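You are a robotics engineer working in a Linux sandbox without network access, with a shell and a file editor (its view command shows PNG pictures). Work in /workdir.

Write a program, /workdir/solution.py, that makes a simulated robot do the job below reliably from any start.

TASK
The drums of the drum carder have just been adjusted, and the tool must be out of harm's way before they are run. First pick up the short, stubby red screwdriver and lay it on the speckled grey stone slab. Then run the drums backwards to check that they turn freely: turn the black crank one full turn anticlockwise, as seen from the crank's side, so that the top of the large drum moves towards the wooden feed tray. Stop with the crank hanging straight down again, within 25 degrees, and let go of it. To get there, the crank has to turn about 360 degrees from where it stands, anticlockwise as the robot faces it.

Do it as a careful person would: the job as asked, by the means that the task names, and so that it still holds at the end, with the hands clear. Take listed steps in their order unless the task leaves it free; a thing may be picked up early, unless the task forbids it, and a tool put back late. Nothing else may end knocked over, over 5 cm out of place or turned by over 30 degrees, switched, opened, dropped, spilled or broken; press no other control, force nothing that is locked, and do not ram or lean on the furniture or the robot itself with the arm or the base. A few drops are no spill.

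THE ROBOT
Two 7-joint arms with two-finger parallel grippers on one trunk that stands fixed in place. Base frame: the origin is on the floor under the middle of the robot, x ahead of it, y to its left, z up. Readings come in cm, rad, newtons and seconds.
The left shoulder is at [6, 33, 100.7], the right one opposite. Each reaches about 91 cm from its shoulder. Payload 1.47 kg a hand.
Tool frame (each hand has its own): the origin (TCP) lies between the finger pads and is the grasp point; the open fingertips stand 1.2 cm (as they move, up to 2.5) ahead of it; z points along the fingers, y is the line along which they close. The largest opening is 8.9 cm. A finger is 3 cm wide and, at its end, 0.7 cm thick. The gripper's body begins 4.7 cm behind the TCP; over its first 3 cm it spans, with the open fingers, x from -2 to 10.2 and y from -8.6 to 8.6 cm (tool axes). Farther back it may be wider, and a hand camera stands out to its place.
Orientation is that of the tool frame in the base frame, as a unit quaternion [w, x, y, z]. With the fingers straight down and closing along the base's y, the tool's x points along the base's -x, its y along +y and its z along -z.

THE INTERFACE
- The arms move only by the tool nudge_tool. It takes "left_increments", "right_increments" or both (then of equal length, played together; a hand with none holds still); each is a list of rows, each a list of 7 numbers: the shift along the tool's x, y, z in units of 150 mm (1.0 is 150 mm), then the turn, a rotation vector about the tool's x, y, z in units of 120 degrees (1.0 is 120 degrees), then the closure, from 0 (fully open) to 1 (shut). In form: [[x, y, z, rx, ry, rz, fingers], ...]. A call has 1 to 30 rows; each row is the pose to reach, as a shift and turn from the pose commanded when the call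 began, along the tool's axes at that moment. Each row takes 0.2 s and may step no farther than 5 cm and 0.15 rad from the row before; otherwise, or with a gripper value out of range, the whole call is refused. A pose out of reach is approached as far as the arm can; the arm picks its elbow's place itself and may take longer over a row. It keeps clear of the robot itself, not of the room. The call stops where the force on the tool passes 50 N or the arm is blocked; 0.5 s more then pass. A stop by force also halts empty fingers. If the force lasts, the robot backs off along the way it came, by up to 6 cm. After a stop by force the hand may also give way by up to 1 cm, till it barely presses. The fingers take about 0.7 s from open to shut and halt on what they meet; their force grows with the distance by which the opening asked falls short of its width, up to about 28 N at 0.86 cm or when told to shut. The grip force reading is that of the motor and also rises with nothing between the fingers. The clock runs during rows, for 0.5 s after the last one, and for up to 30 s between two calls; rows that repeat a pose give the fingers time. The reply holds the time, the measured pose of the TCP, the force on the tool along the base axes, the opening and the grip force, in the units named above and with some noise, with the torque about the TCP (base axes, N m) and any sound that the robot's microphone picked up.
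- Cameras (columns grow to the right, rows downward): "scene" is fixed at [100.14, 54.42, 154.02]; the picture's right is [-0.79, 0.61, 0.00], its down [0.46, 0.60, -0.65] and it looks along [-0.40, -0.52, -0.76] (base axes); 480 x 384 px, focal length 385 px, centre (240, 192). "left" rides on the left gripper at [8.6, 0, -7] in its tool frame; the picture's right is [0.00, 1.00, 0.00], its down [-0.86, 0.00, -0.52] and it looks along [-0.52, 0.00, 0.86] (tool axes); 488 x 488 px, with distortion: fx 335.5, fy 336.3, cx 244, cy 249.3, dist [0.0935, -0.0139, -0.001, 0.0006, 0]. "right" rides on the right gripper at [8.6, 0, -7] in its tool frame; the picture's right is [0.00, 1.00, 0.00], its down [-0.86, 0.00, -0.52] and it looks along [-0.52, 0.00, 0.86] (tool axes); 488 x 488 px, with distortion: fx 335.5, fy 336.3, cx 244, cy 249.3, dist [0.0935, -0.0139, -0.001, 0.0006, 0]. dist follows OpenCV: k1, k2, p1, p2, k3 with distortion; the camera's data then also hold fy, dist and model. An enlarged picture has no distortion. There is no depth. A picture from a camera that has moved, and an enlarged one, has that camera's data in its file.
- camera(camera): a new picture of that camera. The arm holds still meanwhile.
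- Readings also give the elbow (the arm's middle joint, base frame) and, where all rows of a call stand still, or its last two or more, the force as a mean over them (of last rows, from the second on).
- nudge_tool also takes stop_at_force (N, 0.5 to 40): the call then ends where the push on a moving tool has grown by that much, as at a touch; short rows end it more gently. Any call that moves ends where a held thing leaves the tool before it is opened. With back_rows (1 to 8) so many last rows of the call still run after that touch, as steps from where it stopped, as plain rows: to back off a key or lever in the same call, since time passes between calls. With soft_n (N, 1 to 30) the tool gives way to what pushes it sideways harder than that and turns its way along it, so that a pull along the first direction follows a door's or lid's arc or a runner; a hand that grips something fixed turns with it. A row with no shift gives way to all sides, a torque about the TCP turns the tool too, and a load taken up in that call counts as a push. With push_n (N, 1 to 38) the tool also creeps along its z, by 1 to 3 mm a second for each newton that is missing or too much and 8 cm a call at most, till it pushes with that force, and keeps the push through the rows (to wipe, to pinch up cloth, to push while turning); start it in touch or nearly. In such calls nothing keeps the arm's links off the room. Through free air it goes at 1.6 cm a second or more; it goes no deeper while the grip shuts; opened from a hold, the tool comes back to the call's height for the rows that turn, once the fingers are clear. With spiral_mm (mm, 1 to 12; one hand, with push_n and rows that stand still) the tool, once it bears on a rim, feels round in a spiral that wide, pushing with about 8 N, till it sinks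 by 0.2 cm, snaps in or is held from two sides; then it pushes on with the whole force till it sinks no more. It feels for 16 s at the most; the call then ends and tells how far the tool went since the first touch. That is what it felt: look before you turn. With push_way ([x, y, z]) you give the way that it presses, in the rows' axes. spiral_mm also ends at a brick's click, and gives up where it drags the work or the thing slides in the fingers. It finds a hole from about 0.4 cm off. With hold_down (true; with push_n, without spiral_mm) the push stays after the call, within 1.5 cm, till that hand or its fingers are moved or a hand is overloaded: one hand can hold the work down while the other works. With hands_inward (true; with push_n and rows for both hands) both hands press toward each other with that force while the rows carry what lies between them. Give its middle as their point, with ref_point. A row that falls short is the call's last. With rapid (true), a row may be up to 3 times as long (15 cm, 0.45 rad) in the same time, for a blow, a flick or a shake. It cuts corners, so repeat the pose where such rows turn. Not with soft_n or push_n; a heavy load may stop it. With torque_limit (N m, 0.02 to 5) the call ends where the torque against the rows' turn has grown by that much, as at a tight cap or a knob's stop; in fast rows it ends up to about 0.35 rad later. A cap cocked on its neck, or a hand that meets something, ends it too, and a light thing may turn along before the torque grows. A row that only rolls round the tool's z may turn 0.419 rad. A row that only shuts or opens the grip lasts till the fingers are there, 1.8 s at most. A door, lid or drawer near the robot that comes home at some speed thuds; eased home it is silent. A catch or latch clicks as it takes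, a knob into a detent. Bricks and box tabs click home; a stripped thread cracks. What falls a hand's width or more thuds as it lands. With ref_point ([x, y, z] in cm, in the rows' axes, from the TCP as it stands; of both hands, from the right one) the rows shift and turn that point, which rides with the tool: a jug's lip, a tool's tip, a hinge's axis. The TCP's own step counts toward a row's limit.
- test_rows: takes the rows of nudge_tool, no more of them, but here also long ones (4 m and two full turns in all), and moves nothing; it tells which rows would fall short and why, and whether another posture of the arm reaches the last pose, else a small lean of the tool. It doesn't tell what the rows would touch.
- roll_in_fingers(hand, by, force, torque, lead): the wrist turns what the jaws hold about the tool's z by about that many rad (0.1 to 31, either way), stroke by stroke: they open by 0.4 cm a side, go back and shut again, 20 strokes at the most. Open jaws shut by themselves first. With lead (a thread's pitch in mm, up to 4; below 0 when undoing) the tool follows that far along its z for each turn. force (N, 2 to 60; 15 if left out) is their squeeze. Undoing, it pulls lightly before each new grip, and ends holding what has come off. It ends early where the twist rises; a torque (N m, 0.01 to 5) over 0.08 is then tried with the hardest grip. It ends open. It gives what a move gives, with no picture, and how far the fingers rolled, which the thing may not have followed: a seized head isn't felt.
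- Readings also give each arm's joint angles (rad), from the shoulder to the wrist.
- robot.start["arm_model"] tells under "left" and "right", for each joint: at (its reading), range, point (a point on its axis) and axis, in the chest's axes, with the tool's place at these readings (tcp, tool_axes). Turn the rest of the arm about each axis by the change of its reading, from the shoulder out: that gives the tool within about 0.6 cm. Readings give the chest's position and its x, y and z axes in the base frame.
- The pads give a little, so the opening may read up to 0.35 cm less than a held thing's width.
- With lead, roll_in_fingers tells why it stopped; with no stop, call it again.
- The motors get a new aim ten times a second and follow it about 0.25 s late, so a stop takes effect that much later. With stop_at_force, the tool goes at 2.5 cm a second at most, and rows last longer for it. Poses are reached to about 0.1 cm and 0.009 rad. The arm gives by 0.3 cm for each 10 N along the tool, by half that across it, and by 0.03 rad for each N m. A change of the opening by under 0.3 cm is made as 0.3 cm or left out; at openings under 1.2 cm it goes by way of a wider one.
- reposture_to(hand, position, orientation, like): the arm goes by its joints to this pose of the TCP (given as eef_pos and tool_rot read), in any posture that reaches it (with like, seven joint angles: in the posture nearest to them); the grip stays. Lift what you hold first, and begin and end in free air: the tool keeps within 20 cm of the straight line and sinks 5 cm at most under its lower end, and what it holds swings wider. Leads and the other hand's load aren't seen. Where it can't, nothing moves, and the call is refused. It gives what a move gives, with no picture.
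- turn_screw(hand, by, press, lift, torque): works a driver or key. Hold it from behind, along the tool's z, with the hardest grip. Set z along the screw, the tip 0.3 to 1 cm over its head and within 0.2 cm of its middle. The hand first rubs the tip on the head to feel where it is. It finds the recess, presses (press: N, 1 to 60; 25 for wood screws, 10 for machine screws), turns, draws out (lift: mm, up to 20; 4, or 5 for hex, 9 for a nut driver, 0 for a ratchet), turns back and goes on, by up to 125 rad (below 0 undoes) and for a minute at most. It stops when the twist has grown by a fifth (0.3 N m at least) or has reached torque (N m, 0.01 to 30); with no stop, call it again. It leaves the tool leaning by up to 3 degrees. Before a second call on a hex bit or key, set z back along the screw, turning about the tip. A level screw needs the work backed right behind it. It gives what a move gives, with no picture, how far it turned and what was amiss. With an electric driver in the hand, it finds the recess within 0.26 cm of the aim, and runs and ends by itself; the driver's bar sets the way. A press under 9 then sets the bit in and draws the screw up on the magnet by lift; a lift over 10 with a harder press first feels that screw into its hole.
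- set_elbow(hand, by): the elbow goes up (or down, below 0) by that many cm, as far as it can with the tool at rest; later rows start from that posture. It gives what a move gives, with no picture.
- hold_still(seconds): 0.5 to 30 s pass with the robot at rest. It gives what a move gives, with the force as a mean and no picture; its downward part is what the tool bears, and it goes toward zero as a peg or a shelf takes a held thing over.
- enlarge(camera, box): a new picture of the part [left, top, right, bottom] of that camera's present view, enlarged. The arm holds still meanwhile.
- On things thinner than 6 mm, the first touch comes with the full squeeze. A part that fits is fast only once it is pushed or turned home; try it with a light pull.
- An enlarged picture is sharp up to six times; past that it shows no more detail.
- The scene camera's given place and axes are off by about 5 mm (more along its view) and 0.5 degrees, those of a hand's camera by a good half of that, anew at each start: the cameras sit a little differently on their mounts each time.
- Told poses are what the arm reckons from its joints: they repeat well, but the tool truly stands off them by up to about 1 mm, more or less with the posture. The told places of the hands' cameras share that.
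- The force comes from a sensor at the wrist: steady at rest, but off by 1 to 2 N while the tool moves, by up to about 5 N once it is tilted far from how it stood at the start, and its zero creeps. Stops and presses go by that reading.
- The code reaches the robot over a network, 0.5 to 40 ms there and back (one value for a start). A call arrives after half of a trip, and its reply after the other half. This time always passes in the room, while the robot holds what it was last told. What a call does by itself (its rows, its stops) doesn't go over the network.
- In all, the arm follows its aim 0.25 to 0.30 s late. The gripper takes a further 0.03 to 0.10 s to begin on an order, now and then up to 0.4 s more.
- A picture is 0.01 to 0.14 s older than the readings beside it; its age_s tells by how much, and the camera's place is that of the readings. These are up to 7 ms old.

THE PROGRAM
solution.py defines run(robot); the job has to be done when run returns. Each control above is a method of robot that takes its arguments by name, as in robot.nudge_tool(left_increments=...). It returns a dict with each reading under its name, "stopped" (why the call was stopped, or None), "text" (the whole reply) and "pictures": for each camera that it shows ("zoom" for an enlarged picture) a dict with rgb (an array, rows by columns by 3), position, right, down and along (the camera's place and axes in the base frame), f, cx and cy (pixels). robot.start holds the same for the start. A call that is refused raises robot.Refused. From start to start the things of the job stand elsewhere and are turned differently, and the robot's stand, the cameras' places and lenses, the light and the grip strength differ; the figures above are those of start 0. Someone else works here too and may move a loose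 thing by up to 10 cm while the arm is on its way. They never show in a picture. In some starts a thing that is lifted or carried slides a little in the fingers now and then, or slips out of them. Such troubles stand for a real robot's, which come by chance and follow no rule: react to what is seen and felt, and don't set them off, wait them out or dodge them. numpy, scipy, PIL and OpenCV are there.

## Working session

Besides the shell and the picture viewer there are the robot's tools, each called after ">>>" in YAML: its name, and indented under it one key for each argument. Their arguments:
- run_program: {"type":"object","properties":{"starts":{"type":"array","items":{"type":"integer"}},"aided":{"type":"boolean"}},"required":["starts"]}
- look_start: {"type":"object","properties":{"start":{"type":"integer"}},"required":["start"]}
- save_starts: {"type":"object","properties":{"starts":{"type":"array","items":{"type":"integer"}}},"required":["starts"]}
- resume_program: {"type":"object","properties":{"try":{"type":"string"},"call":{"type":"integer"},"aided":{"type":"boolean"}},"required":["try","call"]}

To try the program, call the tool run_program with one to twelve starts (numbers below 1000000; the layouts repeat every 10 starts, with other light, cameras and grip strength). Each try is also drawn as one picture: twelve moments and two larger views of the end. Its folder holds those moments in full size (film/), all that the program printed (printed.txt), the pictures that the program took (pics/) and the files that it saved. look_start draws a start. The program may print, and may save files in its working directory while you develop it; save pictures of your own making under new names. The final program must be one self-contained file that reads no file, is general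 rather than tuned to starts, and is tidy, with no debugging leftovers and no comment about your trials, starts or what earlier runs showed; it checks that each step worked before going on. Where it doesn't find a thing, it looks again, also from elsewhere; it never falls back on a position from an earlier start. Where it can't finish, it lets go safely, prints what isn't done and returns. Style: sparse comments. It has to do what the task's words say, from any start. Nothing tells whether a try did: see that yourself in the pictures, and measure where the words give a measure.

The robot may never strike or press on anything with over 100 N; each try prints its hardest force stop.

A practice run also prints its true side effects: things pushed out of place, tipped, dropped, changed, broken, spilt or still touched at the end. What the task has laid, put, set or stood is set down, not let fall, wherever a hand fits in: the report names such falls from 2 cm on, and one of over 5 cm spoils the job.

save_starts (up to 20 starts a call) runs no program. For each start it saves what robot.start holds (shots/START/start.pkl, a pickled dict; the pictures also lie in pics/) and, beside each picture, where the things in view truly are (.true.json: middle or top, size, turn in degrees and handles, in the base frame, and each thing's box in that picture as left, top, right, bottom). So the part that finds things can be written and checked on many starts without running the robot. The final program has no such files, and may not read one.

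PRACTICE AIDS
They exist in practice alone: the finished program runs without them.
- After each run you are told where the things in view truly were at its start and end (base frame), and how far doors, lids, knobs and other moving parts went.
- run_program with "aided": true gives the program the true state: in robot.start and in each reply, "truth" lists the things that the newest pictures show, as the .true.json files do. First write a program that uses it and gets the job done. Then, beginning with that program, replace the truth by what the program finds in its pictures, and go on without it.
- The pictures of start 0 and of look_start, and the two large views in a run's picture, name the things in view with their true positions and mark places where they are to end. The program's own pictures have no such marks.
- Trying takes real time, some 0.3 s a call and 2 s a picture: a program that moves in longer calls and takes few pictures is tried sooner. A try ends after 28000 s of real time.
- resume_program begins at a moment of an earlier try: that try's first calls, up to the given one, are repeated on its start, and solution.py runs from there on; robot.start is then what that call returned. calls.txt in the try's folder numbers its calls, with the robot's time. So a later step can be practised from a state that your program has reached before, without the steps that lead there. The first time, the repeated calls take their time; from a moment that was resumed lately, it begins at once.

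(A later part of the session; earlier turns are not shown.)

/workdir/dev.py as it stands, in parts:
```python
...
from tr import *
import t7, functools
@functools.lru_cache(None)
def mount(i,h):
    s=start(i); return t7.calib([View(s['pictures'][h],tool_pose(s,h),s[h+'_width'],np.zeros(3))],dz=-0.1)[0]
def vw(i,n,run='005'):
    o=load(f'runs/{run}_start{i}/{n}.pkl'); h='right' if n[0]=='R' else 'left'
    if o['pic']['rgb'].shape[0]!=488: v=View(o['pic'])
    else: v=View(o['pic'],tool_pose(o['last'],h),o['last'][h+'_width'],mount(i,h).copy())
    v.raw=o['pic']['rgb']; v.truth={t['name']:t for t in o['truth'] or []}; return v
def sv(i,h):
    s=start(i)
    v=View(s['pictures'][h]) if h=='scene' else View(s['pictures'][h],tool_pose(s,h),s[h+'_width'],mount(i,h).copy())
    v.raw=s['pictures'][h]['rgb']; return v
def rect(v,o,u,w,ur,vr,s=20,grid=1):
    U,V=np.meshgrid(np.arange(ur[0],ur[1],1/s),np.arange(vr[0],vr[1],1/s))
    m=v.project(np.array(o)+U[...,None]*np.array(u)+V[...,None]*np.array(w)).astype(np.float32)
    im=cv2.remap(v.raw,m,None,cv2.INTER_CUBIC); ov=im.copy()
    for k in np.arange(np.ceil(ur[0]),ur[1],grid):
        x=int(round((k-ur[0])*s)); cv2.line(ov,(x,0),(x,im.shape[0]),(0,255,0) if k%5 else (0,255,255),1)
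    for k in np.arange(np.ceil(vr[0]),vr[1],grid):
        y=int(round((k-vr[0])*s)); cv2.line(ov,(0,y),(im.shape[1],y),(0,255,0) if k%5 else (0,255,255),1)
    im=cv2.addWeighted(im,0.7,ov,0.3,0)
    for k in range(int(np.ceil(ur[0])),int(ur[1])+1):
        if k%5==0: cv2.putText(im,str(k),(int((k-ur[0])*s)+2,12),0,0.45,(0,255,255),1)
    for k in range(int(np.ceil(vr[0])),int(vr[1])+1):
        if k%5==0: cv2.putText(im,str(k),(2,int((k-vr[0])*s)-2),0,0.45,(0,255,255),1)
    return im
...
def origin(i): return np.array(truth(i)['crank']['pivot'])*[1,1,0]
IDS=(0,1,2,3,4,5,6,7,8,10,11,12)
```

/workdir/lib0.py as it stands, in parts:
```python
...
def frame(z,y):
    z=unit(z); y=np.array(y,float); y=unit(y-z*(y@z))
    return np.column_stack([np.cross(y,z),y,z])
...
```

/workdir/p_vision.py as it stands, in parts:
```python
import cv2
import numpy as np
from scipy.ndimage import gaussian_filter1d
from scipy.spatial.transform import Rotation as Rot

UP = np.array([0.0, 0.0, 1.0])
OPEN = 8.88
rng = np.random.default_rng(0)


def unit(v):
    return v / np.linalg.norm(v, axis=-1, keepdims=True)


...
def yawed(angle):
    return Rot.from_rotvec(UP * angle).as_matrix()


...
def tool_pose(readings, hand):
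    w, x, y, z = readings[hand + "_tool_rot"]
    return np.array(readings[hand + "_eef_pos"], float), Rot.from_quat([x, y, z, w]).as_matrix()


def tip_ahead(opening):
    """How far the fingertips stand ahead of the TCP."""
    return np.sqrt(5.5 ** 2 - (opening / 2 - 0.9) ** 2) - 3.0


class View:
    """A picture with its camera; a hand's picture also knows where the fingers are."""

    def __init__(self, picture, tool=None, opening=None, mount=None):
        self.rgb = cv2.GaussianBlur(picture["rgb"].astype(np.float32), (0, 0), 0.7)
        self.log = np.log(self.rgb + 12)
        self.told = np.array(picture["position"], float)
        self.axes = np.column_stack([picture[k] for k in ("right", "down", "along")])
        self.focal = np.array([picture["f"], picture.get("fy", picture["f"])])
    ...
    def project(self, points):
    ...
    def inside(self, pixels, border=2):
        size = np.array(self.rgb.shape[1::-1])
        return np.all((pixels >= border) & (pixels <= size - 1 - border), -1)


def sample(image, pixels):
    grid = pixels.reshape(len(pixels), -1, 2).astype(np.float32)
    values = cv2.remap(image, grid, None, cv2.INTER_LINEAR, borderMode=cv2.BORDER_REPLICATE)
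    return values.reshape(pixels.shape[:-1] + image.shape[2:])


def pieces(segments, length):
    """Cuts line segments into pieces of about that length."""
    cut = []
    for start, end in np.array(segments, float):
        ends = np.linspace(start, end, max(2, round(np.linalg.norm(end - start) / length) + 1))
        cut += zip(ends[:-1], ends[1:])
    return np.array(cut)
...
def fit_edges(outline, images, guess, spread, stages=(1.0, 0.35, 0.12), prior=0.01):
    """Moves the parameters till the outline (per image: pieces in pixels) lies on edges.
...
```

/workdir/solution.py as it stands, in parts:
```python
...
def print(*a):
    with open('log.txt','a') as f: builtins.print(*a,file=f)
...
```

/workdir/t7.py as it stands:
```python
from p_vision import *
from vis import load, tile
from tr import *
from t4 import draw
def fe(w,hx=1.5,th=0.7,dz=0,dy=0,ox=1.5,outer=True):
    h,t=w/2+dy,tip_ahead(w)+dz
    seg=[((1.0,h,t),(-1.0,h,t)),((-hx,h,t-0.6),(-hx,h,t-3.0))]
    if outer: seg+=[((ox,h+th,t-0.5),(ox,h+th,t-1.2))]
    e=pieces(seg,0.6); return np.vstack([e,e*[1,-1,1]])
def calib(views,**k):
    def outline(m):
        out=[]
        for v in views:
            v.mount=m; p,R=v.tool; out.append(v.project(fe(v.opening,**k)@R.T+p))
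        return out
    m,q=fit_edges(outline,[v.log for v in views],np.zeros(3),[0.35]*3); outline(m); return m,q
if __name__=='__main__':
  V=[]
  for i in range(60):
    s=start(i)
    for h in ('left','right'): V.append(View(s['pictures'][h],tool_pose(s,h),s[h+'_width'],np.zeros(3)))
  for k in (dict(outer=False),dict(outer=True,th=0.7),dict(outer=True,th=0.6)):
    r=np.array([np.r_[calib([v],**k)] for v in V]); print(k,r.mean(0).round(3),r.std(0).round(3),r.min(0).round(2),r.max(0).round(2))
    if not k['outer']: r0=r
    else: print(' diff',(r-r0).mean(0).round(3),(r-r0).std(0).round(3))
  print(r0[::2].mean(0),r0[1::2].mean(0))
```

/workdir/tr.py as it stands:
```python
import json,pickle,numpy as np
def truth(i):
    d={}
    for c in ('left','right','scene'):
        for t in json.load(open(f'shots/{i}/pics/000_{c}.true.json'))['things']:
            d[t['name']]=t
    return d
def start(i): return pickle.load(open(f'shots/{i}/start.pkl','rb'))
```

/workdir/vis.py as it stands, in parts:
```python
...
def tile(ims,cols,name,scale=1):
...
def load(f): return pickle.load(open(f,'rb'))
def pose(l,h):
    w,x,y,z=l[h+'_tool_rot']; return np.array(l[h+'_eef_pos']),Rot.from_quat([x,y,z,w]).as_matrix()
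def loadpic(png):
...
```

View /workdir/v/a.png

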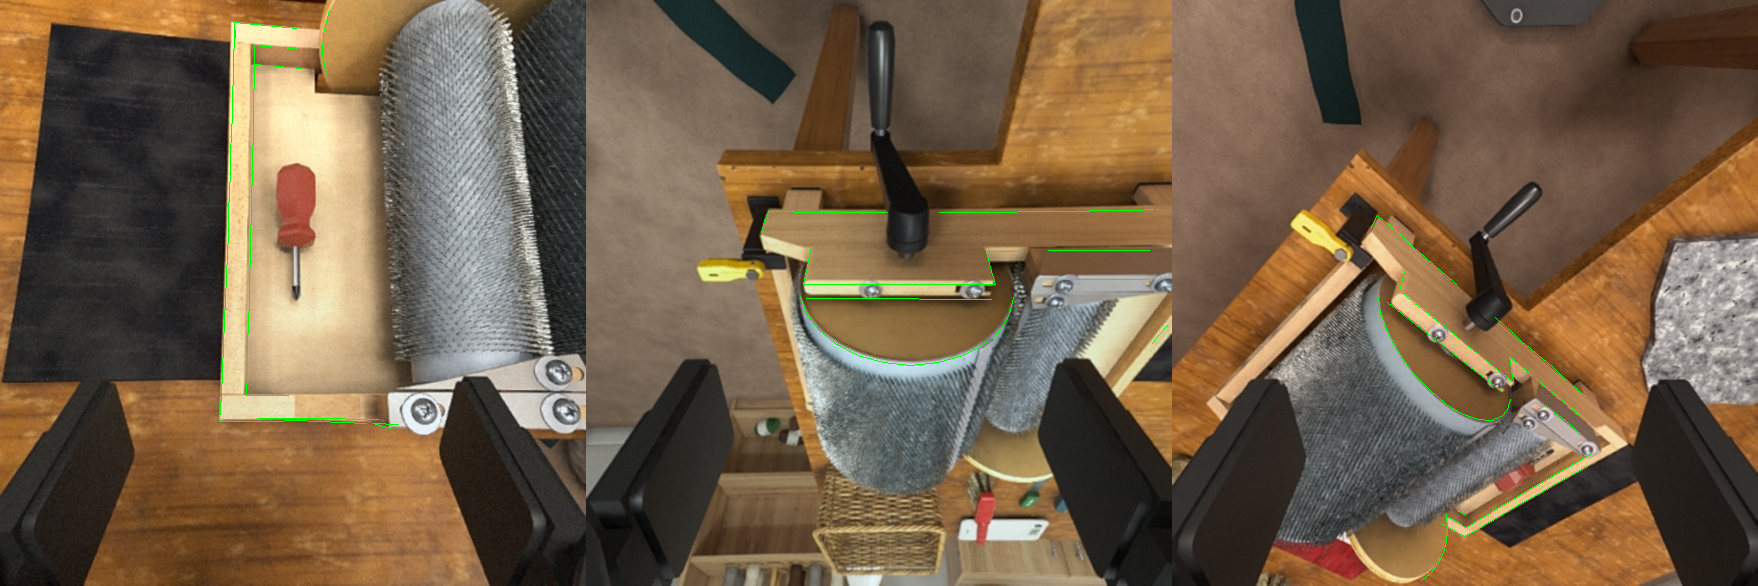

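```bash
cd /workdir && python - <<'E'
s=open('p_vision.py').read()
s=s.replace('''import cv2
import numpy as np
from scipy.ndimage import gaussian_filter1d
''','''import cv2
import numpy as np
from scipy.ndimage import gaussian_filter1d
from scipy.optimize import least_squares
''')
s=s.replace('''        return np.all((pixels >= border) & (pixels <= size - 1 - border), -1)
''','''        return np.all((pixels >= border) & (pixels <= size - 1 - border), -1)

    def shows(self, pixels):
        """Whether these pixels are in the picture and not behind the fingers."""
        shown = self.inside(pixels)
        if self.tool is None:
            return shown
        position, rotation = self.tool
        hidden = np.zeros(self.rgb.shape[:2], np.uint8)
        for side in (-1, 1):
            finger = finger_points(self.opening) * [1.1, side, 1] + [0, -0.1 * side, 0.1]
            hull = cv2.convexHull(self.project(finger @ rotation.T + position).astype(np.int32))
            cv2.fillConvexPoly(hidden, hull, 1)
        return shown & (sample(hidden, pixels) == 0)
''')
s=s.replace('''class View:''','''def lattice(*spans, gap=0.7):
    """Points along the edges of a box."""
    lines = [np.linspace(low, high, int(np.ceil((high - low) / gap)) + 1) for low, high in spans]
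    points = np.stack(np.meshgrid(*lines), -1).reshape(-1, 3)
    return points[np.sum([np.isin(points[:, k], spans[k]) for k in range(3)], 0) >= 2]


def finger_points(opening):
    """The finger on the side of +y with its link, in the tool frame."""
    face, tip = opening / 2, tip_ahead(opening)
    swing = np.arcsin((face - 0.9) / 5.5) + 0.41
    knuckle = [3.5 + 5.7 * np.sin(swing), 5.7 * np.cos(swing) - 9.35]
    link = np.vstack([np.linspace([face + 1.5, tip - 4], knuckle, 8), np.linspace(knuckle, [4.5, -9], 5)])
    return np.vstack([lattice((-1.55, 1.55), (face, face + 0.72), (tip - 4, tip)),
                      lattice((-0.9, 0.9), (face + 1.4, face + 1.4), (tip - 4, tip - 0.9)),
                      lattice((-1.5, 1.5), (face + 1.5, face + 1.5), (tip - 5.2, tip - 4)),
                      np.insert(link, 0, 0.8, axis=1), np.insert(link, 0, -0.8, axis=1)])


class View:''')
s+='''

def chain(*corners):
    return list(zip(corners[:-1], corners[1:]))


def find_mount(view):
    """How far a hand's camera sits off its told place, going by the fingers' edges."""
    position, rotation = view.tool
    face, tip = view.opening / 2, tip_ahead(view.opening) - 0.1
    edges = pieces([((1, face, tip), (-1, face, tip)), ((-1.5, face, tip - 0.6), (-1.5, face, tip - 3)),
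                    ((1.5, face + 0.7, tip - 0.5), (1.5, face + 0.7, tip - 1.2))], 0.6)
    edges = np.vstack([edges, edges * [1, -1, 1]]) @ rotation.T + position
    mount, found = fit_edges(lambda shift: [view.project(edges - rotation @ (shift - view.mount))],
                             [view.log], np.zeros(3), [0.35] * 3)
    return mount if found > 0.7 else None


def box_distance(points, low, high):
    beyond = np.maximum(np.subtract(low, points), points - high)
    return np.linalg.norm(np.maximum(beyond, 0), axis=-1) + np.minimum(beyond.max(-1), 0)


def drum_distance(points, start, end, middle, radius):
    beyond = np.stack([np.linalg.norm(points[..., 1:] - middle, axis=-1) - radius,
                       np.maximum(start - points[..., 0], points[..., 0] - end)], -1)
    return np.linalg.norm(np.maximum(beyond, 0), axis=-1) + np.minimum(beyond.max(-1), 0)


def arc(along, middle, radius, angles):
    angles = np.radians(angles)
    return np.column_stack([0 * angles + along, middle[0] + radius * np.sin(angles),
                            middle[1] + radius * np.cos(angles)])


class Carder:
    """Its frame starts on the table under the crank's hub: x along the drums, y toward the tray."""

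    TRAY_FLOOR = 4.6
    LARGE, SMALL = (0, 10), (13.6, 8.9)
    EDGES = pieces(
        chain((2.95, 20, 9.25), (2.95, 23.55, 6.55), (2.95, 28.1, 6.55), (31.3, 28.1, 6.55), (31.3, 23.5, 6.55))
        + chain((4.45, 24, 6.55), (4.45, 26.6, 6.55), (29.55, 26.6, 6.55), (29.55, 23.5, 6.55))
        + chain((2.95, -11.7, 7), (2.95, -11.7, 4.05), (2.95, 28.1, 4.05), (31.3, 28.1, 4.05), (31.3, 28.1, 6.55))
        + chain((2.95, -7.5, 9.25), (2.95, -7.5, 12.9), (2.95, 6.15, 12.9), (2.95, 6.15, 9.25), (2.95, 9, 9.25))
        + chain((2.95, 10.8, 12.4), (2.95, 19.65, 12.4), (2.95, 19.65, 9.25), (2.95, 10.8, 9.25))
        + chain((4.45, -7.5, 12.9), (4.45, 6.15, 12.9))
        + chain(*arc(5.05, LARGE, 8.4, np.linspace(-75, 75, 13)))
        + chain(*arc(28.4, (13.6, 9.3), 8.35, np.linspace(0, 115, 11))), 1.5)

    def __init__(self, place):
        self.place = np.array(place, float)
        self.origin, self.axes = self.place[:3], yawed(self.place[3])
        self.table = self.place[2]

    def to_base(self, points):
        return self.origin + np.asarray(points) @ self.axes.T

    def to_own(self, points):
        return (points - self.origin) @ self.axes

    @classmethod
    def distance(cls, points):
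        """From points in its frame to its walls and drums."""
        ramp = np.minimum(points[..., 2] - 6.55, (points[..., 1:] - [20, 9.25]) @ [0.605, 0.796])
        walls = [np.maximum(box_distance(points, (x, -11.7, 0), (x + 1.6, 28.1, 9.25)), ramp) for x in (2.95, 29.6)]
        return np.min(walls + [
            box_distance(points, (3, 26.6, 4), (31.2, 28.1, 6.55)),
            box_distance(points, (2.95, -7.5, 9), (4.45, 6.15, 12.9)),
            box_distance(points, (2.95, 9.8, 9), (4.9, 19.65, 12.4)),
            box_distance(points, (-1.5, -3, -1.5), (2, 1.6, 11.6)),
            drum_distance(points, 5.2, 28, cls.LARGE, 8.4), drum_distance(points, 7, 27, cls.LARGE, 9.8),
            drum_distance(points, 5.2, 28, cls.SMALL, 4.4), drum_distance(points, 28, 29, cls.SMALL, 8.4)], 0)

    def visible_edges(self, view):
        middles = self.EDGES.mean(1)
        steps = np.r_[0.4:4:0.3, 4:35][:, None]
        sight = middles[:, None] + unit(self.to_own(view.eye) - middles)[:, None] * steps
        floor = box_distance(sight, (3, 0, 4.05), (31.2, 28, self.TRAY_FLOOR))
        free = np.minimum(self.distance(sight), floor).min(1) > -0.12
        return self.EDGES[free & view.shows(view.project(self.to_base(self.EDGES))).all(1)]

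    def refined(self, views, spread):
        """The carder moved onto the edges in these views, and the share of them that it found."""
        edges = [self.visible_edges(view) for view in views]
        place, found = fit_edges(lambda p: [v.project(Carder(p).to_base(e)) for v, e in zip(views, edges)],
                                 [view.log for view in views], self.place, np.array([1, 1, 0.6, 0.03]) * spread)
        return Carder(place), found


def carder_guesses(view):
    """Places where the colours fit grey drums behind a pale wooden tray."""
    warmth = view.log[..., 0] - view.log[..., 2]
    light = view.log.mean(-1) - np.median(view.log.mean(-1))
    grey = np.exp(-((warmth + 0.05) / 0.25) ** 2 - (light / 0.8) ** 2)
    pale = np.exp(-((warmth - 0.6) / 0.35) ** 2) * np.clip(2.5 * light, 0, 1)
    wood = np.exp(-((warmth - 0.85) / 0.4) ** 2)
    parts = [
        (grey, np.vstack([arc(x, Carder.LARGE, 9.5, np.arange(-20, 61, 20)) for x in (8, 14, 20, 26)])),
        (grey, np.vstack([arc(x, Carder.SMALL, 4, np.array([0, 45])) for x in (8, 14, 20, 26)])),
        (pale, [(x, y, 6) for x in (4, 9, 15, 21, 26, 30) for y in (24, 27)]),
        (wood, [(3, y, 6.5) for y in range(-10, 27, 4)] + list(arc(28, Carder.SMALL, 7, np.arange(0, 91, 30))))]
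    parts = [(cv2.GaussianBlur(image, (0, 0), 2), np.array(points, float)) for image, points in parts]

    def score(places):
        turns = Rot.from_rotvec(places[:, 3:] * UP).as_matrix()
        total = 0
        for image, points in parts:
            pixels = view.project(places[:, None, :3] + points @ turns.transpose(0, 2, 1))
            total += np.log(np.where(view.inside(pixels), sample(image, pixels), 0.15).mean(1) + 0.05)
        return total

    places = np.stack(np.meshgrid(np.arange(28, 80, 2.5), np.arange(-45, 35, 2.5), [TABLE_GUESS],
                                  np.radians(np.arange(-110, 81, 7.5))), -1).reshape(-1, 4)
    ranked = places[np.argsort(-score(places))]
    for _ in range(4):
        near = ranked[0] + rng.normal(size=(1500, 4)) * [1.5, 1.5, 0, 0.07]
        yield Carder(near[np.argsort(-score(near))[:15]].mean(0))
        ranked = ranked[np.linalg.norm((ranked - ranked[0]) * [1, 1, 0, 20], axis=1) > 5]


def find_carder(views):
    for view in views:
        for guess in carder_guesses(view):
            carder, found = guess.refined(views, 1.5)[0].refined(views, 0.5)
            if found > 0.55:
                return carder
    return None
'''
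s=s.replace("OPEN = 8.88\n","OPEN = 8.88\nTABLE_GUESS = 80.0\n")
open('p_vision.py','w').write(s)
s=open('dev.py').read()
s=s.replace("import t7, functools","import functools").replace("t7.calib([View(s['pictures'][h],tool_pose(s,h),s[h+'_width'],np.zeros(3))],dz=-0.1)[0]","m if (m:=find_mount(View(s['pictures'][h],tool_pose(s,h),s[h+'_width'],np.zeros(3)))) is not None else print('nomount',i,h) or np.zeros(3)")
s+='''
def cerr(c,i):
    d=c.origin-origin(i)-80*UP; return np.array([d@A,d@B,d[2],np.degrees(c.place[3])+45])
def true_carder(i): return Carder([*origin(i)[:2],80,-np.pi/4])
np.set_printoptions(precision=2,suppress=True,linewidth=170)
'''
open('dev.py','w').write(s)
E
cat > t13.py <<'E'
from dev import *
import time
R=[]
for i in range(60):
    V=[sv(i,h) for h in ('scene','right','left')]; t=time.time()
    G=list(carder_guesses(V[0])); r=[]
    for g in G:
        c,q=g.refined(V,1.5)[0].refined(V,0.5); r.append((q,np.abs(cerr(c,i)).max()))
        if g is G[0]: c0,q0=c,q
    R.append(np.r_[cerr(G[0],i),cerr(c0,i),q0,max([q for q,e in r if e>1.5]+[0])])
    if i<3 or np.abs(cerr(c0,i)).max()>0.8: print(i,R[-1],round(time.time()-t,1))
R=np.array(R); print(R.mean(0),R.std(0),R.min(0),R.max(0),sep='\n')
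E
time python t13.py
```

```text
0 [-1.04  0.75  0.   -1.67  0.02  0.18 -0.14 -0.12  0.86  0.48] 0.9
1 [ 0.12 -0.53  0.   -1.58 -0.12 -0.   -0.39  0.19  0.63  0.6 ] 1.0
2 [-0.26  1.28  0.    0.04  0.45  0.94 -0.72 -0.02  0.91  0.52] 0.9
4 [-1.87  2.14  0.   -1.98 -1.03  0.79 -0.99 -0.5   0.7   0.56] 0.8
8 [-2.32  0.9   0.   -0.15 -1.04  0.65 -0.51 -0.47  0.76  0.78] 1.0
nomount 10 right
10 [ 1.33  0.11  0.   -0.71  1.42  0.02  0.46  0.52  0.68  0.59] 0.9
20 [ 0.04  0.86  0.   -0.28  0.67  0.55 -0.81 -0.03  0.85  0.56] 1.0
23 [-1.21 -1.18  0.   -0.08 -1.22  0.36 -0.07 -0.45  0.72  0.54] 0.9
26 [-0.64 -0.39  0.    1.84 -0.49  0.34  1.13  0.74  0.81  0.75] 0.9
28 [-1.34  0.03  0.    0.44 -0.91  0.32  0.03 -0.5   0.7   0.57] 0.8
29 [-1.54  0.18  0.   -0.69 -1.12 -0.71  1.3   0.15  0.73  0.52] 1.0
31 [-0.17  1.38  0.   -2.63  1.4   0.34 -0.27 -0.39  0.71  0.47] 1.0
33 [-2.34  0.79  0.   -1.35 -1.2   0.26 -0.18 -0.42  0.73  0.43] 1.0
43 [-1.59  0.28  0.   -1.02 -1.16 -0.    0.05 -0.25  0.77  0.54] 0.9
46 [-1.5   0.7   0.    0.09 -1.23  0.33 -0.55 -0.23  0.77  0.5 ] 0.8
48 [ 0.1  -0.27  0.   -0.8   0.4   0.81 -0.73 -0.55  0.77  0.55] 0.8
51 [-0.97 -0.01  0.    1.18 -0.93  0.3  -0.28 -0.17  0.71  0.45] 1.0
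53 [-1.32  0.85  0.   -0.49 -0.83  0.5  -0.48 -0.48  0.7   0.63] 0.8
57 [-2.    2.67  0.   -1.34 -0.92  1.77 -0.86 -0.8   0.67  0.67] 0.8
[-0.58  0.08  0.   -0.28 -0.13  0.16 -0.09 -0.07  0.81  0.53]
[0.82 0.87 0.   1.1  0.55 0.4  0.41 0.33 0.08 0.09]
[-2.34 -2.33  0.   -2.63 -1.23 -0.71 -0.99 -0.8   0.59  0.32]
[1.33 2.67 0.   2.67 1.42 1.77 1.3  0.74 0.94 0.78]
real	0m55.323s
user	1m41.445s
sys	0m2.597s
```

```bash
cd /workdir && cat > t14.py <<'E'
from dev import *
import time,pickle,os
v=sv(10,'right'); 
if not os.path.exists('v/G.pkl'): pickle.dump([[g.place for g in carder_guesses(sv(i,'scene'))] for i in range(60)],open('v/G.pkl','wb'))
G=pickle.load(open('v/G.pkl','rb'))
R=[]
for i in range(60):
    V=[sv(i,h) for h in ('right','left')]; r=[]
    for k,g in enumerate(G[i][:2]):
        c,q=Carder(g).refined(V,1.5)[0].refined(V,0.5); r.append((q,np.abs(cerr(c,i)).max()))
        if k==0: c0,q0=c,q
    R.append(np.r_[cerr(c0,i),q0,max([q for q,e in r if e>1.5]+[0])])
    if np.abs(cerr(c0,i)).max()>0.6: print(i,R[-1])
    if i in IDS:
        V2=V+[vw(i,'first')]; c1,q1=c0.refined(V2,0.6); c2,q2=c0.refined(V2[2:],0.6); c3,q3=c1.refined(V2+[vw(i,'R1')],0.3); c4,q4=c1.refined([vw(i,'R1'),V[0]],0.3)
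        print('  ',i,cerr(c1,i),round(q1,2),cerr(c2,i),round(q2,2),cerr(c3,i),round(q3,2),cerr(c4,i),round(q4,2))
R=np.array(R); print(R.mean(0),R.std(0),R.min(0),R.max(0),sep='\n')
tile([v.raw],1,'v/a.png')
E
time python t14.py
```

```text
nomount 10 right
   0 [-0.07 -0.02  0.03 -0.25] 0.93 [ 0.02 -0.06  0.09 -0.09] 0.93 [-0.07 -0.02  0.03 -0.25] 0.93 [-0.04  0.03 -0.01  0.03] 0.94
   1 [ 0.04  0.2  -0.62  0.18] 0.82 [ 0.23  0.11 -0.03  0.39] 0.96 [ 0.08  0.17 -0.6   0.26] 0.84 [-0.04 -0.02 -0.44  0.29] 0.95
   2 [-0.17 -0.16  0.23 -0.04] 0.92 [-0.34 -0.09 -0.2  -0.25] 0.98 [-0.12 -0.17  0.24 -0.02] 0.92 [-0.05 -0.1   0.15 -0.19] 0.94
   3 [ 0.17 -0.11 -0.06  0.33] 0.95 [ 0.1  -0.1   0.12  0.18] 0.95 [ 0.21 -0.16 -0.01  0.35] 0.95 [ 0.22 -0.22  0.02  0.16] 0.95
   4 [-0.06 -0.03  0.05  0.15] 0.94 [-0.09  0.02 -0.04 -0.01] 0.97 [-0.06 -0.03  0.05  0.15] 0.94 [-0.04  0.01  0.1   0.15] 0.94
   5 [-0.1  -0.22  0.29 -0.08] 0.91 [ 0.07 -0.21  0.06 -0.13] 0.93 [-0.1  -0.17  0.27 -0.12] 0.9 [-0.07 -0.07  0.23  0.08] 0.91
   6 [-0.   -0.01 -0.17 -0.08] 0.94 [ 0.02 -0.03 -0.09  0.04] 0.9 [ 0.01 -0.   -0.13 -0.02] 0.94 [ 0.02  0.04 -0.13 -0.1 ] 0.94
   7 [ 0.01  0.04 -0.05  0.17] 0.96 [ 0.    0.02 -0.08  0.2 ] 0.95 [ 0.03  0.03 -0.01  0.19] 0.96 [ 0.06  0.04 -0.04  0.13] 0.95
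8 [ 0.04  0.26 -0.19 -0.61  0.95  0.  ]
   8 [-0.04  0.11 -0.17  0.12] 0.91 [-0.19  0.18 -0.16 -0.09] 0.95 [-0.01  0.05 -0.16  0.18] 0.94 [ 0.01 -0.07 -0.18 -0.03] 0.94
10 [-0.31 -0.35  0.9  -0.03  0.83  0.53]
   10 [-0.06 -0.03  0.66  0.09] 0.85 [-0.13  0.04  0.42 -0.05] 0.91 [-0.14  0.03  0.62 -0.01] 0.88 [-0.21  0.    0.69  0.2 ] 0.96
   11 [-0.05 -0.01  0.    0.2 ] 0.93 [-0.19  0.04 -0.27  0.06] 0.95 [-0.05 -0.01  0.01  0.14] 0.93 [-0.02 -0.03 -0.01 -0.04] 0.94
   12 [ 0.03 -0.04 -0.41 -0.03] 0.93 [ 0.09 -0.08 -0.03 -0.01] 0.97 [ 0.04 -0.04 -0.23 -0.05] 0.97 [ 0.05  0.02 -0.18 -0.11] 0.95
20 [ 0.47  0.41 -0.67  0.08  0.95  0.  ]
29 [-0.64 -0.16  0.8   0.    0.8   0.  ]
39 [0.   0.02 0.3  0.61 0.91 0.  ]
51 [ 0.4   0.2  -0.46  0.69  0.9   0.63]
55 [-0.02 -0.32  0.09  0.69  0.94  0.  ]
58 [-0.69 -0.28  0.57 -0.05  1.    0.  ]
[-0.01  0.04 -0.02  0.05  0.92  0.11]
[0.19 0.17 0.28 0.26 0.04 0.22]
[-0.69 -0.35 -0.67 -0.61  0.79  0.  ]
[0.47 0.51 0.9  0.69 1.   0.72]
real	0m24.132s
user	0m38.915s
sys	0m1.247s
```

View /workdir/v/a.png

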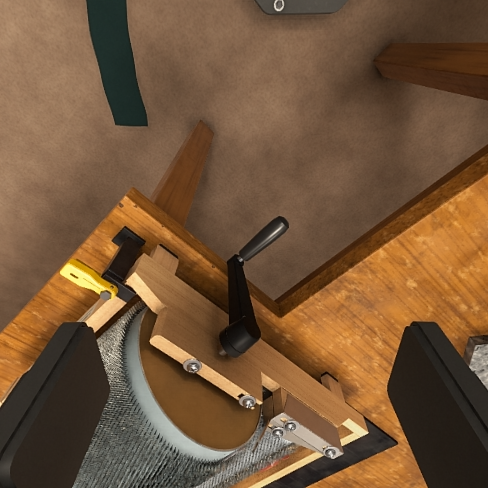

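```bash
cd /workdir && cat > p_vision.py <<'E'
import copy

import cv2
import numpy as np
from scipy.ndimage import gaussian_filter1d
from scipy.optimize import least_squares
from scipy.spatial.transform import Rotation as Rot

UP = np.array([0.0, 0.0, 1.0])
HANDS = ("left", "right")
OPEN = 8.88
BENCH_HEIGHT = 80.0
rng = np.random.default_rng(0)


def unit(v):
    return v / np.linalg.norm(v, axis=-1, keepdims=True)


def heading(angle):
    return np.array([np.cos(angle), np.sin(angle), 0.0])


def turned(rotation_vector):
    return Rot.from_rotvec(rotation_vector).as_matrix()


def wrapped(angle):
    return (angle + np.pi) % (2 * np.pi) - np.pi


def tool_pose(readings, hand):
    w, x, y, z = readings[hand + "_tool_rot"]
    return np.array(readings[hand + "_eef_pos"], float), Rot.from_quat([x, y, z, w]).as_matrix()


def tip_ahead(opening):
    """How far the fingertips stand ahead of the TCP."""
    return np.sqrt(5.5 ** 2 - (opening / 2 - 0.9) ** 2) - 3.0


def lattice(*spans, gap=0.7):
    """Points along the edges of a box."""
    lines = [np.linspace(low, high, int(np.ceil((high - low) / gap)) + 1) for low, high in spans]
    points = np.stack(np.meshgrid(*lines), -1).reshape(-1, 3)
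    return points[np.sum([np.isin(points[:, k], spans[k]) for k in range(3)], 0) >= 2]


def finger_points(opening):
    """The finger on the side of +y with its link, in the tool frame."""
    face, tip = opening / 2, tip_ahead(opening)
    swing = np.arcsin((face - 0.9) / 5.5) + 0.41
    knuckle = [3.5 + 5.7 * np.sin(swing), 5.7 * np.cos(swing) - 9.35]
    link = np.vstack([np.linspace([face + 1.5, tip - 4], knuckle, 8), np.linspace(knuckle, [4.5, -9], 5)])
    return np.vstack([lattice((-1.55, 1.55), (face, face + 0.72), (tip - 4, tip)),
                      lattice((-0.9, 0.9), (face + 1.4, face + 1.4), (tip - 4, tip - 0.9)),
                      lattice((-1.5, 1.5), (face + 1.5, face + 1.5), (tip - 5.2, tip - 4)),
                      np.insert(link, 0, 0.8, axis=1), np.insert(link, 0, -0.8, axis=1)])


def sample(image, pixels):
    grid = pixels.reshape(len(pixels), -1, 2).astype(np.float32)
    values = cv2.remap(image, grid, None, cv2.INTER_LINEAR, borderMode=cv2.BORDER_REPLICATE)
    return values.reshape(pixels.shape[:-1] + image.shape[2:])


class View:
    """A picture with its camera; a hand's picture also knows where the fingers are."""

    def __init__(self, picture, hand=None, readings=None):
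        self.log = np.log(cv2.GaussianBlur(picture["rgb"].astype(np.float32), (0, 0), 0.7) + 12)
        self.told = np.array(picture["position"], float), np.column_stack([picture[k] for k in ("right", "down", "along")])
        self.eye, self.axes = self.told
        self.focal = np.array([picture["f"], picture.get("fy", picture["f"])])
        self.centre = np.array([picture["cx"], picture["cy"]]) - 0.5
        self.dist = np.array(picture.get("dist", np.zeros(5)), float)
        self.hand = hand
        if hand:
            self.position, self.rotation = tool_pose(readings, hand)
            self.opening = readings[hand + "_width"]

    def mounted(self, mount):
        """The same picture with its camera shifted and turned on the hand."""
        view = copy.copy(self)
        view.eye = self.told[0] + self.rotation @ mount[:3]
        view.axes = turned(self.rotation @ mount[3:]) @ self.told[1]
        return view

    def project(self, points):
        seen = (points - self.eye) @ self.axes
        depth = np.maximum(seen[..., 2], 0.5)
        x, y = seen[..., 0] / depth, seen[..., 1] / depth
        k1, k2, p1, p2, k3 = self.dist
        r2 = np.minimum(x * x + y * y, 2.0)
        gain = 1 + r2 * (k1 + r2 * (k2 + r2 * k3))
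        bent = np.stack([x * gain + 2 * p1 * x * y + p2 * (r2 + 2 * x * x),
                         y * gain + p1 * (r2 + 2 * y * y) + 2 * p2 * x * y], -1)
        return bent * self.focal + self.centre

    def rays(self, pixels):
        flat = cv2.undistortPoints(((pixels - self.centre) / self.focal)[:, None], np.eye(3), self.dist)[:, 0]
        return unit(np.column_stack([flat, np.ones(len(flat))])) @ self.axes.T

    def on_level(self, pixels, height):
        rays = self.rays(pixels)
        return self.eye + rays * ((height - self.eye[2]) / np.minimum(rays[:, 2:], -1e-3))

    def inside(self, pixels):
        return np.all((pixels >= 2) & (pixels <= np.array(self.log.shape[1::-1]) - 3), -1)

    def shows(self, pixels):
        """Whether these pixels are in the picture and not behind the fingers."""
        hidden = np.zeros(self.log.shape[:2], np.uint8)
        for side in (-1, 1) if self.hand else ():
            finger = (finger_points(self.opening) * [1.1, 1, 1] + [0, -0.1, 0.1]) * [1, side, 1]
            corners = self.project(finger @ self.rotation.T + self.position).astype(np.int32)
            cv2.fillConvexPoly(hidden, cv2.convexHull(corners), 1)
        return self.inside(pixels) & (sample(hidden, pixels) == 0)

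    def finger_edges(self):
        face, tip = self.opening / 2, tip_ahead(self.opening) - 0.1
        edges = pieces([((1, face, tip), (-1, face, tip)), ((-1.5, face, tip - 0.6), (-1.5, face, tip - 2.4)),
                        ((1.5, face + 0.7, tip - 0.5), (1.5, face + 0.7, tip - 1.2))], 0.5)
        return np.vstack([edges, edges * [1, -1, 1]]) @ self.rotation.T + self.position


def chain(*corners):
    return list(zip(corners[:-1], corners[1:]))


def pieces(segments, length):
    """Cuts line segments into pieces of about that length."""
    cut = []
    for start, end in np.array(segments, float):
        cut += chain(*np.linspace(start, end, max(2, round(np.linalg.norm(end - start) / length) + 1)))
    return np.array(cut)


class EdgeFit:
    """Fits parameters so that outline(parameters), a list of pieces in pixels per view, lies on edges."""

    def __init__(self, outline, views, spread):
        self.outline, self.views, self.spread = outline, views, np.array(spread, float)

    def measure(self, parameters, reach):
        """Edge strength beside each piece per half pixel, and how each parameter moves the piece."""
        here = self.outline(parameters)
        ends = np.concatenate(here)
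        normals = unit((ends[:, 1] - ends[:, 0])[:, ::-1] * [1, -1] + 1e-9)
        moved = np.array([np.concatenate(self.outline(parameters + step)) for step in np.diag(self.spread / 100)])
        slopes = 100 * ((moved - ends).mean(2) * normals).sum(-1)
        reach = reach(np.linalg.norm(slopes, axis=0).max())
        along = np.linspace(0.06, 0.94, 9)[:, None, None]
        across = np.arange(-2 * reach - 2, 2 * reach + 3)[:, None] / 2 * normals[:, None, None]
        spots = ends[:, None, :1] * (1 - along) + ends[:, None, 1:] * along + across
        groups = np.split(spots, np.cumsum([len(part) for part in here])[:-1])
        colours = np.concatenate([sample(v.log, g).mean(1) for v, g in zip(self.views, groups) if len(g)])
        step = np.linalg.norm(colours[:, 4:] - colours[:, :-4], axis=-1)
        return step / (step + 0.3), slopes, reach

    def search(self, guess):
        best = np.array(guess, float)
        for stage in (1.0, 0.35):
            strength, slopes, reach = self.measure(best, lambda sway: int(np.clip(3 * stage * sway, 6, 90)))
            shift, scale, rows = 0 * best, np.eye(len(best)) * stage, np.arange(len(strength))
            for count in (3000, 600, 400, 300, 300, 300):
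                blur = np.clip(0.5 * np.median(np.linalg.norm(scale @ slopes, axis=0)), 0.7, 8)
                trials = shift + np.vstack([0 * shift, rng.normal(size=(count, len(best))) @ scale])
                places = np.clip(np.rint(2 * (trials @ slopes + reach)), 0, 4 * reach).astype(int)
                score = gaussian_filter1d(strength, blur, axis=1)[rows, places].mean(1)
                score -= 0.01 * (((best - guess) / self.spread + trials) ** 2).sum(1)
                elite = trials[np.argsort(-score)[:24]]
                shift, scale = elite[0], np.linalg.cholesky(np.cov(elite.T) + 0.1 * scale.T @ scale).T
            best = best + shift * self.spread
        return best

    def settle(self, guess, expected):
        """The nearest best fit, and the share of the pieces that lie on an edge there."""
        best = np.array(guess, float)
        for window in (4, 4, 3, 2, 2):
            strength, slopes, reach = self.measure(best, lambda sway: 7)
            offsets = np.arange(-2 * reach, 2 * reach + 1) / 2
            peaks = np.argmax(strength * np.exp(-0.5 * (offsets / window) ** 2), 1)
            around = strength ** 4 * np.exp(-0.5 * (offsets - offsets[peaks, None]) ** 2) + 1e-12
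            gaps, sure = around @ offsets / around.sum(1), strength[np.arange(len(peaks)), peaks]
            shift = 0 * best
            for _ in range(4):
                weights = sure / (1 + ((gaps - shift @ slopes) / (0.4 * window)) ** 2)
                shift = np.linalg.solve((slopes * weights) @ slopes.T + np.eye(len(best)),
                                        slopes @ (weights * gaps) + (expected - best) / self.spread)
            best = best + shift * self.spread
        return best, float(np.mean((sure > 0.2) & (np.abs(gaps) < 1.5)))


def box_distance(points, low, high):
    beyond = np.maximum(np.subtract(low, points), points - high)
    return np.linalg.norm(np.maximum(beyond, 0), axis=-1) + np.minimum(beyond.max(-1), 0)


def drum_distance(points, start, end, middle, radius):
    beyond = np.stack([np.linalg.norm(points[..., 1:] - middle, axis=-1) - radius,
                       np.maximum(start - points[..., 0], points[..., 0] - end)], -1)
    return np.linalg.norm(np.maximum(beyond, 0), axis=-1) + np.minimum(beyond.max(-1), 0)


def arc(along, middle, radius, angles):
    angles = np.radians(angles)
    return np.column_stack([0 * angles + along, middle[0] + radius * np.sin(angles),
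                            middle[1] + radius * np.cos(angles)])


class Carder:
    """Its frame starts at bench height under the crank's hub: x along the drums, y toward the tray."""

    TRAY_FLOOR = 4.6
    LARGE, SMALL = (0, 10), (13.6, 8.9)
    EDGES = pieces(
        chain((2.95, 20, 9.25), (2.95, 23.55, 6.55), (2.95, 28.1, 6.55), (31.3, 28.1, 6.55), (31.3, 23.5, 6.55))
        + chain((4.45, 24, 6.55), (4.45, 26.6, 6.55), (29.55, 26.6, 6.55), (29.55, 23.5, 6.55))
        + chain((2.95, -11.7, 7), (2.95, -11.7, 4.05), (2.95, 28.1, 4.05), (31.3, 28.1, 4.05), (31.3, 28.1, 6.55))
        + chain((2.95, -7.5, 9.25), (2.95, -7.5, 12.9), (2.95, 6.15, 12.9), (2.95, 6.15, 9.25), (2.95, 9, 9.25))
        + chain((2.95, 10.8, 12.4), (2.95, 19.65, 12.4), (2.95, 19.65, 9.25), (2.95, 10.8, 9.25))
        + chain((4.45, -7.5, 12.9), (4.45, 6.15, 12.9))
        + chain(*arc(5.05, LARGE, 8.4, np.linspace(-75, 75, 13)))
        + chain(*arc(28.4, (13.6, 9.3), 8.35, np.linspace(0, 115, 11))), 1.5)

    def __init__(self, place):
        self.place = np.array(place, float)
        self.origin, self.axes = self.place[:3], turned(self.place[3] * UP)

    def to_base(self, points):
        return self.origin + np.asarray(points) @ self.axes.T

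    def to_own(self, points):
        return (points - self.origin) @ self.axes

    @classmethod
    def distance(cls, points):
        """From points in its frame to its walls and drums."""
        ramp = np.minimum(points[..., 2] - 6.55, (points[..., 1:] - [20, 9.25]) @ [0.605, 0.796])
        walls = [np.maximum(box_distance(points, (x, -11.7, 0), (x + 1.6, 28.1, 9.25)), ramp) for x in (2.95, 29.6)]
        return np.min(walls + [
            box_distance(points, (3, 26.6, 4), (31.2, 28.1, 6.55)),
            box_distance(points, (2.95, -7.5, 9), (4.45, 6.15, 12.9)),
            box_distance(points, (2.95, 9.8, 9), (4.9, 19.65, 12.4)),
            box_distance(points, (-1.5, -3, -1.5), (2, 1.6, 11.6)),
            drum_distance(points, 5.2, 28, cls.LARGE, 8.4), drum_distance(points, 7, 27, cls.LARGE, 9.8),
            drum_distance(points, 5.2, 28, cls.SMALL, 4.4), drum_distance(points, 28, 29, cls.SMALL, 8.4)], 0)

    def visible_edges(self, view):
        middles = self.EDGES.mean(1)
        sight = middles[:, None] + unit(self.to_own(view.eye) - middles)[:, None] * np.r_[0.4:4:0.3, 4:35][:, None]
        floor = box_distance(sight, (3, 0, 4.05), (31.2, 28, self.TRAY_FLOOR))
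        free = np.minimum(self.distance(sight), floor).min(1) > -0.12
        return self.EDGES[free & view.shows(view.project(self.to_base(self.EDGES))).all(1)]


def guess_carders(view):
    """Places where the colours fit grey drums behind a pale wooden tray, the best first."""
    warmth = view.log[..., 0] - view.log[..., 2]
    light = view.log.mean(-1) - np.median(view.log.mean(-1))
    grey = np.exp(-((warmth + 0.05) / 0.25) ** 2 - (light / 0.8) ** 2)
    pale = np.exp(-((warmth - 0.6) / 0.35) ** 2) * np.clip(2.5 * light, 0, 1)
    wood = np.exp(-((warmth - 0.85) / 0.4) ** 2)
    parts = [
        (grey, np.vstack([arc(x, Carder.LARGE, 9.5, np.arange(-20, 61, 20)) for x in (8, 14, 20, 26)])),
        (grey, np.vstack([arc(x, Carder.SMALL, 4, np.array([0, 45])) for x in (8, 14, 20, 26)])),
        (pale, [(x, y, 6) for x in (4, 9, 15, 21, 26, 30) for y in (24, 27)]),
        (wood, [(3, y, 6.5) for y in range(-10, 27, 4)] + list(arc(28, Carder.SMALL, 7, np.arange(0, 91, 30))))]
    parts = [(cv2.GaussianBlur(image, (0, 0), 2), np.array(points, float)) for image, points in parts]

    def score(places):
        total = 0
        for image, points in parts:
            pixels = view.project(places[:, None, :3] + points @ turned(-places[:, 3:] * UP))
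            total += np.log(np.where(view.inside(pixels), sample(image, pixels), 0.15).mean(1) + 0.05)
        return total

    places = np.stack(np.meshgrid(np.arange(28, 80, 2.5), np.arange(-45, 35, 2.5), [BENCH_HEIGHT],
                                  np.radians(np.arange(-110, 81, 7.5))), -1).reshape(-1, 4)
    ranked = places[np.argsort(-score(places))]
    for _ in range(3):
        near = ranked[0] + rng.normal(size=(1500, 4)) * [1.5, 1.5, 0, 0.07]
        yield Carder(near[np.argsort(-score(near))[:15]].mean(0))
        ranked = ranked[np.linalg.norm((ranked - ranked[0]) * [1, 1, 0, 20], axis=1) > 5]


def find_mount(view):
    """How a hand's camera sits off its told place, going by the fingers' edges."""
    edges = view.finger_edges()
    fit = EdgeFit(lambda shift: [view.mounted(np.r_[shift, 0, 0, 0]).project(edges)], [view], [0.35] * 3)
    return np.r_[fit.search(np.zeros(3)), 0, 0, 0]


def fit_carder(carder, mounts, views, doubt):
    """Fits the carder and both cameras' mounts to the hands' views; also gives the share of edges found."""
    views = [view.mounted(mounts[view.hand]) for view in views]
    edges = [carder.visible_edges(view) for view in views]
    if sum(map(len, edges)) < 20:
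        return carder, mounts, 0.0
    place = EdgeFit(lambda p: [v.project(Carder(p).to_base(e)) for v, e in zip(views, edges)],
                    views, np.array([1, 1, 0.6, 0.03]) * doubt).search(carder.place)
    edges = [Carder(place).visible_edges(view) for view in views]
    fingers = [view.finger_edges() for view in views]

    def outline(p):
        return [view.mounted(p[4:10] if view.hand == "left" else p[10:]).project(np.vstack([Carder(p[:4]).to_base(e), f]))
                for view, e, f in zip(views, edges, fingers)]

    fit = EdgeFit(outline, views, [2, 2, 1, 0.05] + 2 * ([0.25] * 3 + [0.005] * 3))
    best, found = fit.settle(np.r_[place, mounts["left"], mounts["right"]], np.r_[place, np.zeros(12)])
    return Carder(best[:4]), {"left": best[4:10], "right": best[10:]}, found
E
python - <<'E'
s=open('/workdir/dev.py').read()
a=s.index('@functools'); b=s.index('def rect(')
s=s[:a]+'''def vw(i,n,run='005'):
    o=load(f'runs/{run}_start{i}/{n}.pkl'); h='right' if n[0]=='R' else 'left'
    v=View(o['pic']) if o['pic']['rgb'].shape[0]!=488 else View(o['pic'],h,o['last'])
    v.raw=o['pic']['rgb']; v.truth={t['name']:t for t in o['truth'] or []}; return v
def sv(i,h):
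    s=start(i)
    v=View(s['pictures'][h]) if h=='scene' else View(s['pictures'][h],h,s)
    v.raw=s['pictures'][h]['rgb']; return v
'''+s[b:]
open('/workdir/dev.py','w').write(s)
E
cat > t14.py <<'E'
from dev import *
import time,pickle,os
G=pickle.load(open('v/G.pkl','rb'))
R=[];R2=[];MM={}
for i in range(60):
    V=[sv(i,h) for h in ('right','left')]; r=[]; M0={v.hand:find_mount(v) for v in V}
    for k,g in enumerate(G[i][:2]):
        c,M,q=fit_carder(Carder(g),M0,V,1.5); r.append((q,np.abs(cerr(c,i)).max()))
        if k==0: c0,q0,M1=c,q,M
    R.append(np.r_[cerr(c0,i),q0,max([q for q,e in r if e>1.5]+[0])])
    if np.abs(cerr(c0,i)).max()>0.6: print(i,R[-1])
    if i in IDS:
        V2=V+[vw(i,'first')]; t=time.time(); c1,M2,q1=fit_carder(c0,M1,V2,0.5); c3,M3,q3=fit_carder(c1,M2,V2+[vw(i,'R1')],0.3); c4,M4,q4=fit_carder(c3,M3,V2+[vw(i,n) for n in ('R1','R2','pre0')],0.3)
        print('  ',i,cerr(c1,i),round(q1,2),cerr(c3,i),round(q3,2),cerr(c4,i),round(q4,2),np.degrees(M4['left'][3:]),np.degrees(M4['right'][3:]),round(time.time()-t,1)); MM[i]=M4
        R2.append(np.r_[cerr(c1,i),cerr(c3,i),cerr(c4,i)])
R=np.array(R); print(R.mean(0),R.std(0),R.min(0),R.max(0),np.mean(R2,0),np.std(R2,0),sep='\n'); pickle.dump(MM,open('v/M.pkl','wb'))
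E
time python t14.py
```

```text
   0 [-0.08 -0.02  0.07 -0.18] 0.93 [ 0.01 -0.01  0.09  0.02] 0.94 [0.03 0.03 0.03 0.07] 0.94 [0.28 0.01 0.06] [-0.02 -0.1   0.16] 0.4
   1 [-0.03  0.05 -0.03 -0.04] 0.98 [-0.08  0.04 -0.03 -0.11] 0.98 [-0.1   0.04 -0.   -0.09] 0.98 [-0.62 -0.23  0.11] [-0.14 -0.41  0.27] 0.4
   2 [-0.09 -0.07 -0.02  0.12] 0.95 [-0.08 -0.08  0.01  0.15] 0.91 [-0.02 -0.05 -0.05  0.1 ] 0.94 [ 0.23  0.2  -0.21] [ 0.07  0.13 -0.07] 0.4
   3 [ 0.01 -0.04  0.07  0.15] 0.95 [ 0.02 -0.06  0.08  0.13] 0.96 [ 0.04 -0.04  0.04  0.1 ] 0.96 [-0.03 -0.26  0.13] [-0.41  0.09  0.06] 0.4
   4 [-0.04  0.03 -0.06  0.13] 0.98 [-0.05  0.01 -0.05  0.13] 0.97 [-0.06 -0.01 -0.05  0.09] 0.97 [ 0.09 -0.04 -0.05] [0.05 0.27 0.11] 0.4
   5 [-0.01 -0.11  0.09 -0.18] 0.97 [ 0.02 -0.08  0.07 -0.21] 0.98 [ 0.03  0.02  0.08 -0.21] 0.95 [0.52 0.08 0.58] [0.07 0.07 0.34] 0.4
   6 [-0.   -0.01 -0.08  0.03] 0.97 [ 0.01  0.   -0.04  0.05] 0.97 [ 0.02  0.01 -0.04  0.05] 0.97 [ 0.06 -0.07 -0.12] [ 0.01 -0.18 -0.06] 0.4
   7 [-0.02  0.03 -0.04  0.11] 0.99 [ 0.07  0.   -0.    0.31] 0.99 [ 0.11  0.01 -0.05  0.31] 0.98 [0.19 0.08 0.1 ] [ 0.13 -0.07 -0.17] 0.4
   8 [-0.05  0.06 -0.1   0.06] 0.96 [-0.06  0.04 -0.03  0.14] 0.94 [-0.04  0.01 -0.06  0.16] 0.96 [ 0.02  0.25 -0.14] [-0.24 -0.09 -0.28] 0.4
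   10 [0.1  0.05 0.02 0.47] 0.95 [-0.01  0.03  0.06  0.36] 0.95 [ 0.07  0.03 -0.03  0.3 ] 0.95 [0.28 0.25 0.07] [-0.18 -0.01 -0.24] 0.4
   11 [-0.04  0.04 -0.12  0.11] 0.98 [-0.07  0.03 -0.06  0.08] 0.97 [-0.07  0.02 -0.05  0.07] 0.98 [0.14 0.31 0.21] [-0.03  0.15 -0.19] 0.3
   12 [-0.   -0.01 -0.11  0.05] 0.96 [ 0.03 -0.03 -0.02  0.15] 0.96 [ 0.04 -0.04 -0.06  0.1 ] 0.96 [ 0.23 -0.21  0.  ] [ 0.07 -0.24 -0.05] 0.4
29 [-0.69 -0.36  0.65  0.07  0.91  0.  ]
[-0.06 -0.01  0.05  0.01  0.96  0.14]
[0.12 0.12 0.14 0.13 0.02 0.28]
[-0.69 -0.54 -0.21 -0.29  0.91  0.  ]
[0.08 0.28 0.65 0.39 0.99 0.83]
[-0.02 -0.   -0.03  0.07 -0.01 -0.01  0.01  0.1   0.01  0.   -0.02  0.09]
[0.05 0.05 0.07 0.16 0.05 0.04 0.05 0.15 0.06 0.03 0.05 0.14]
real	0m13.426s
user	0m24.971s
sys	0m0.260s
```

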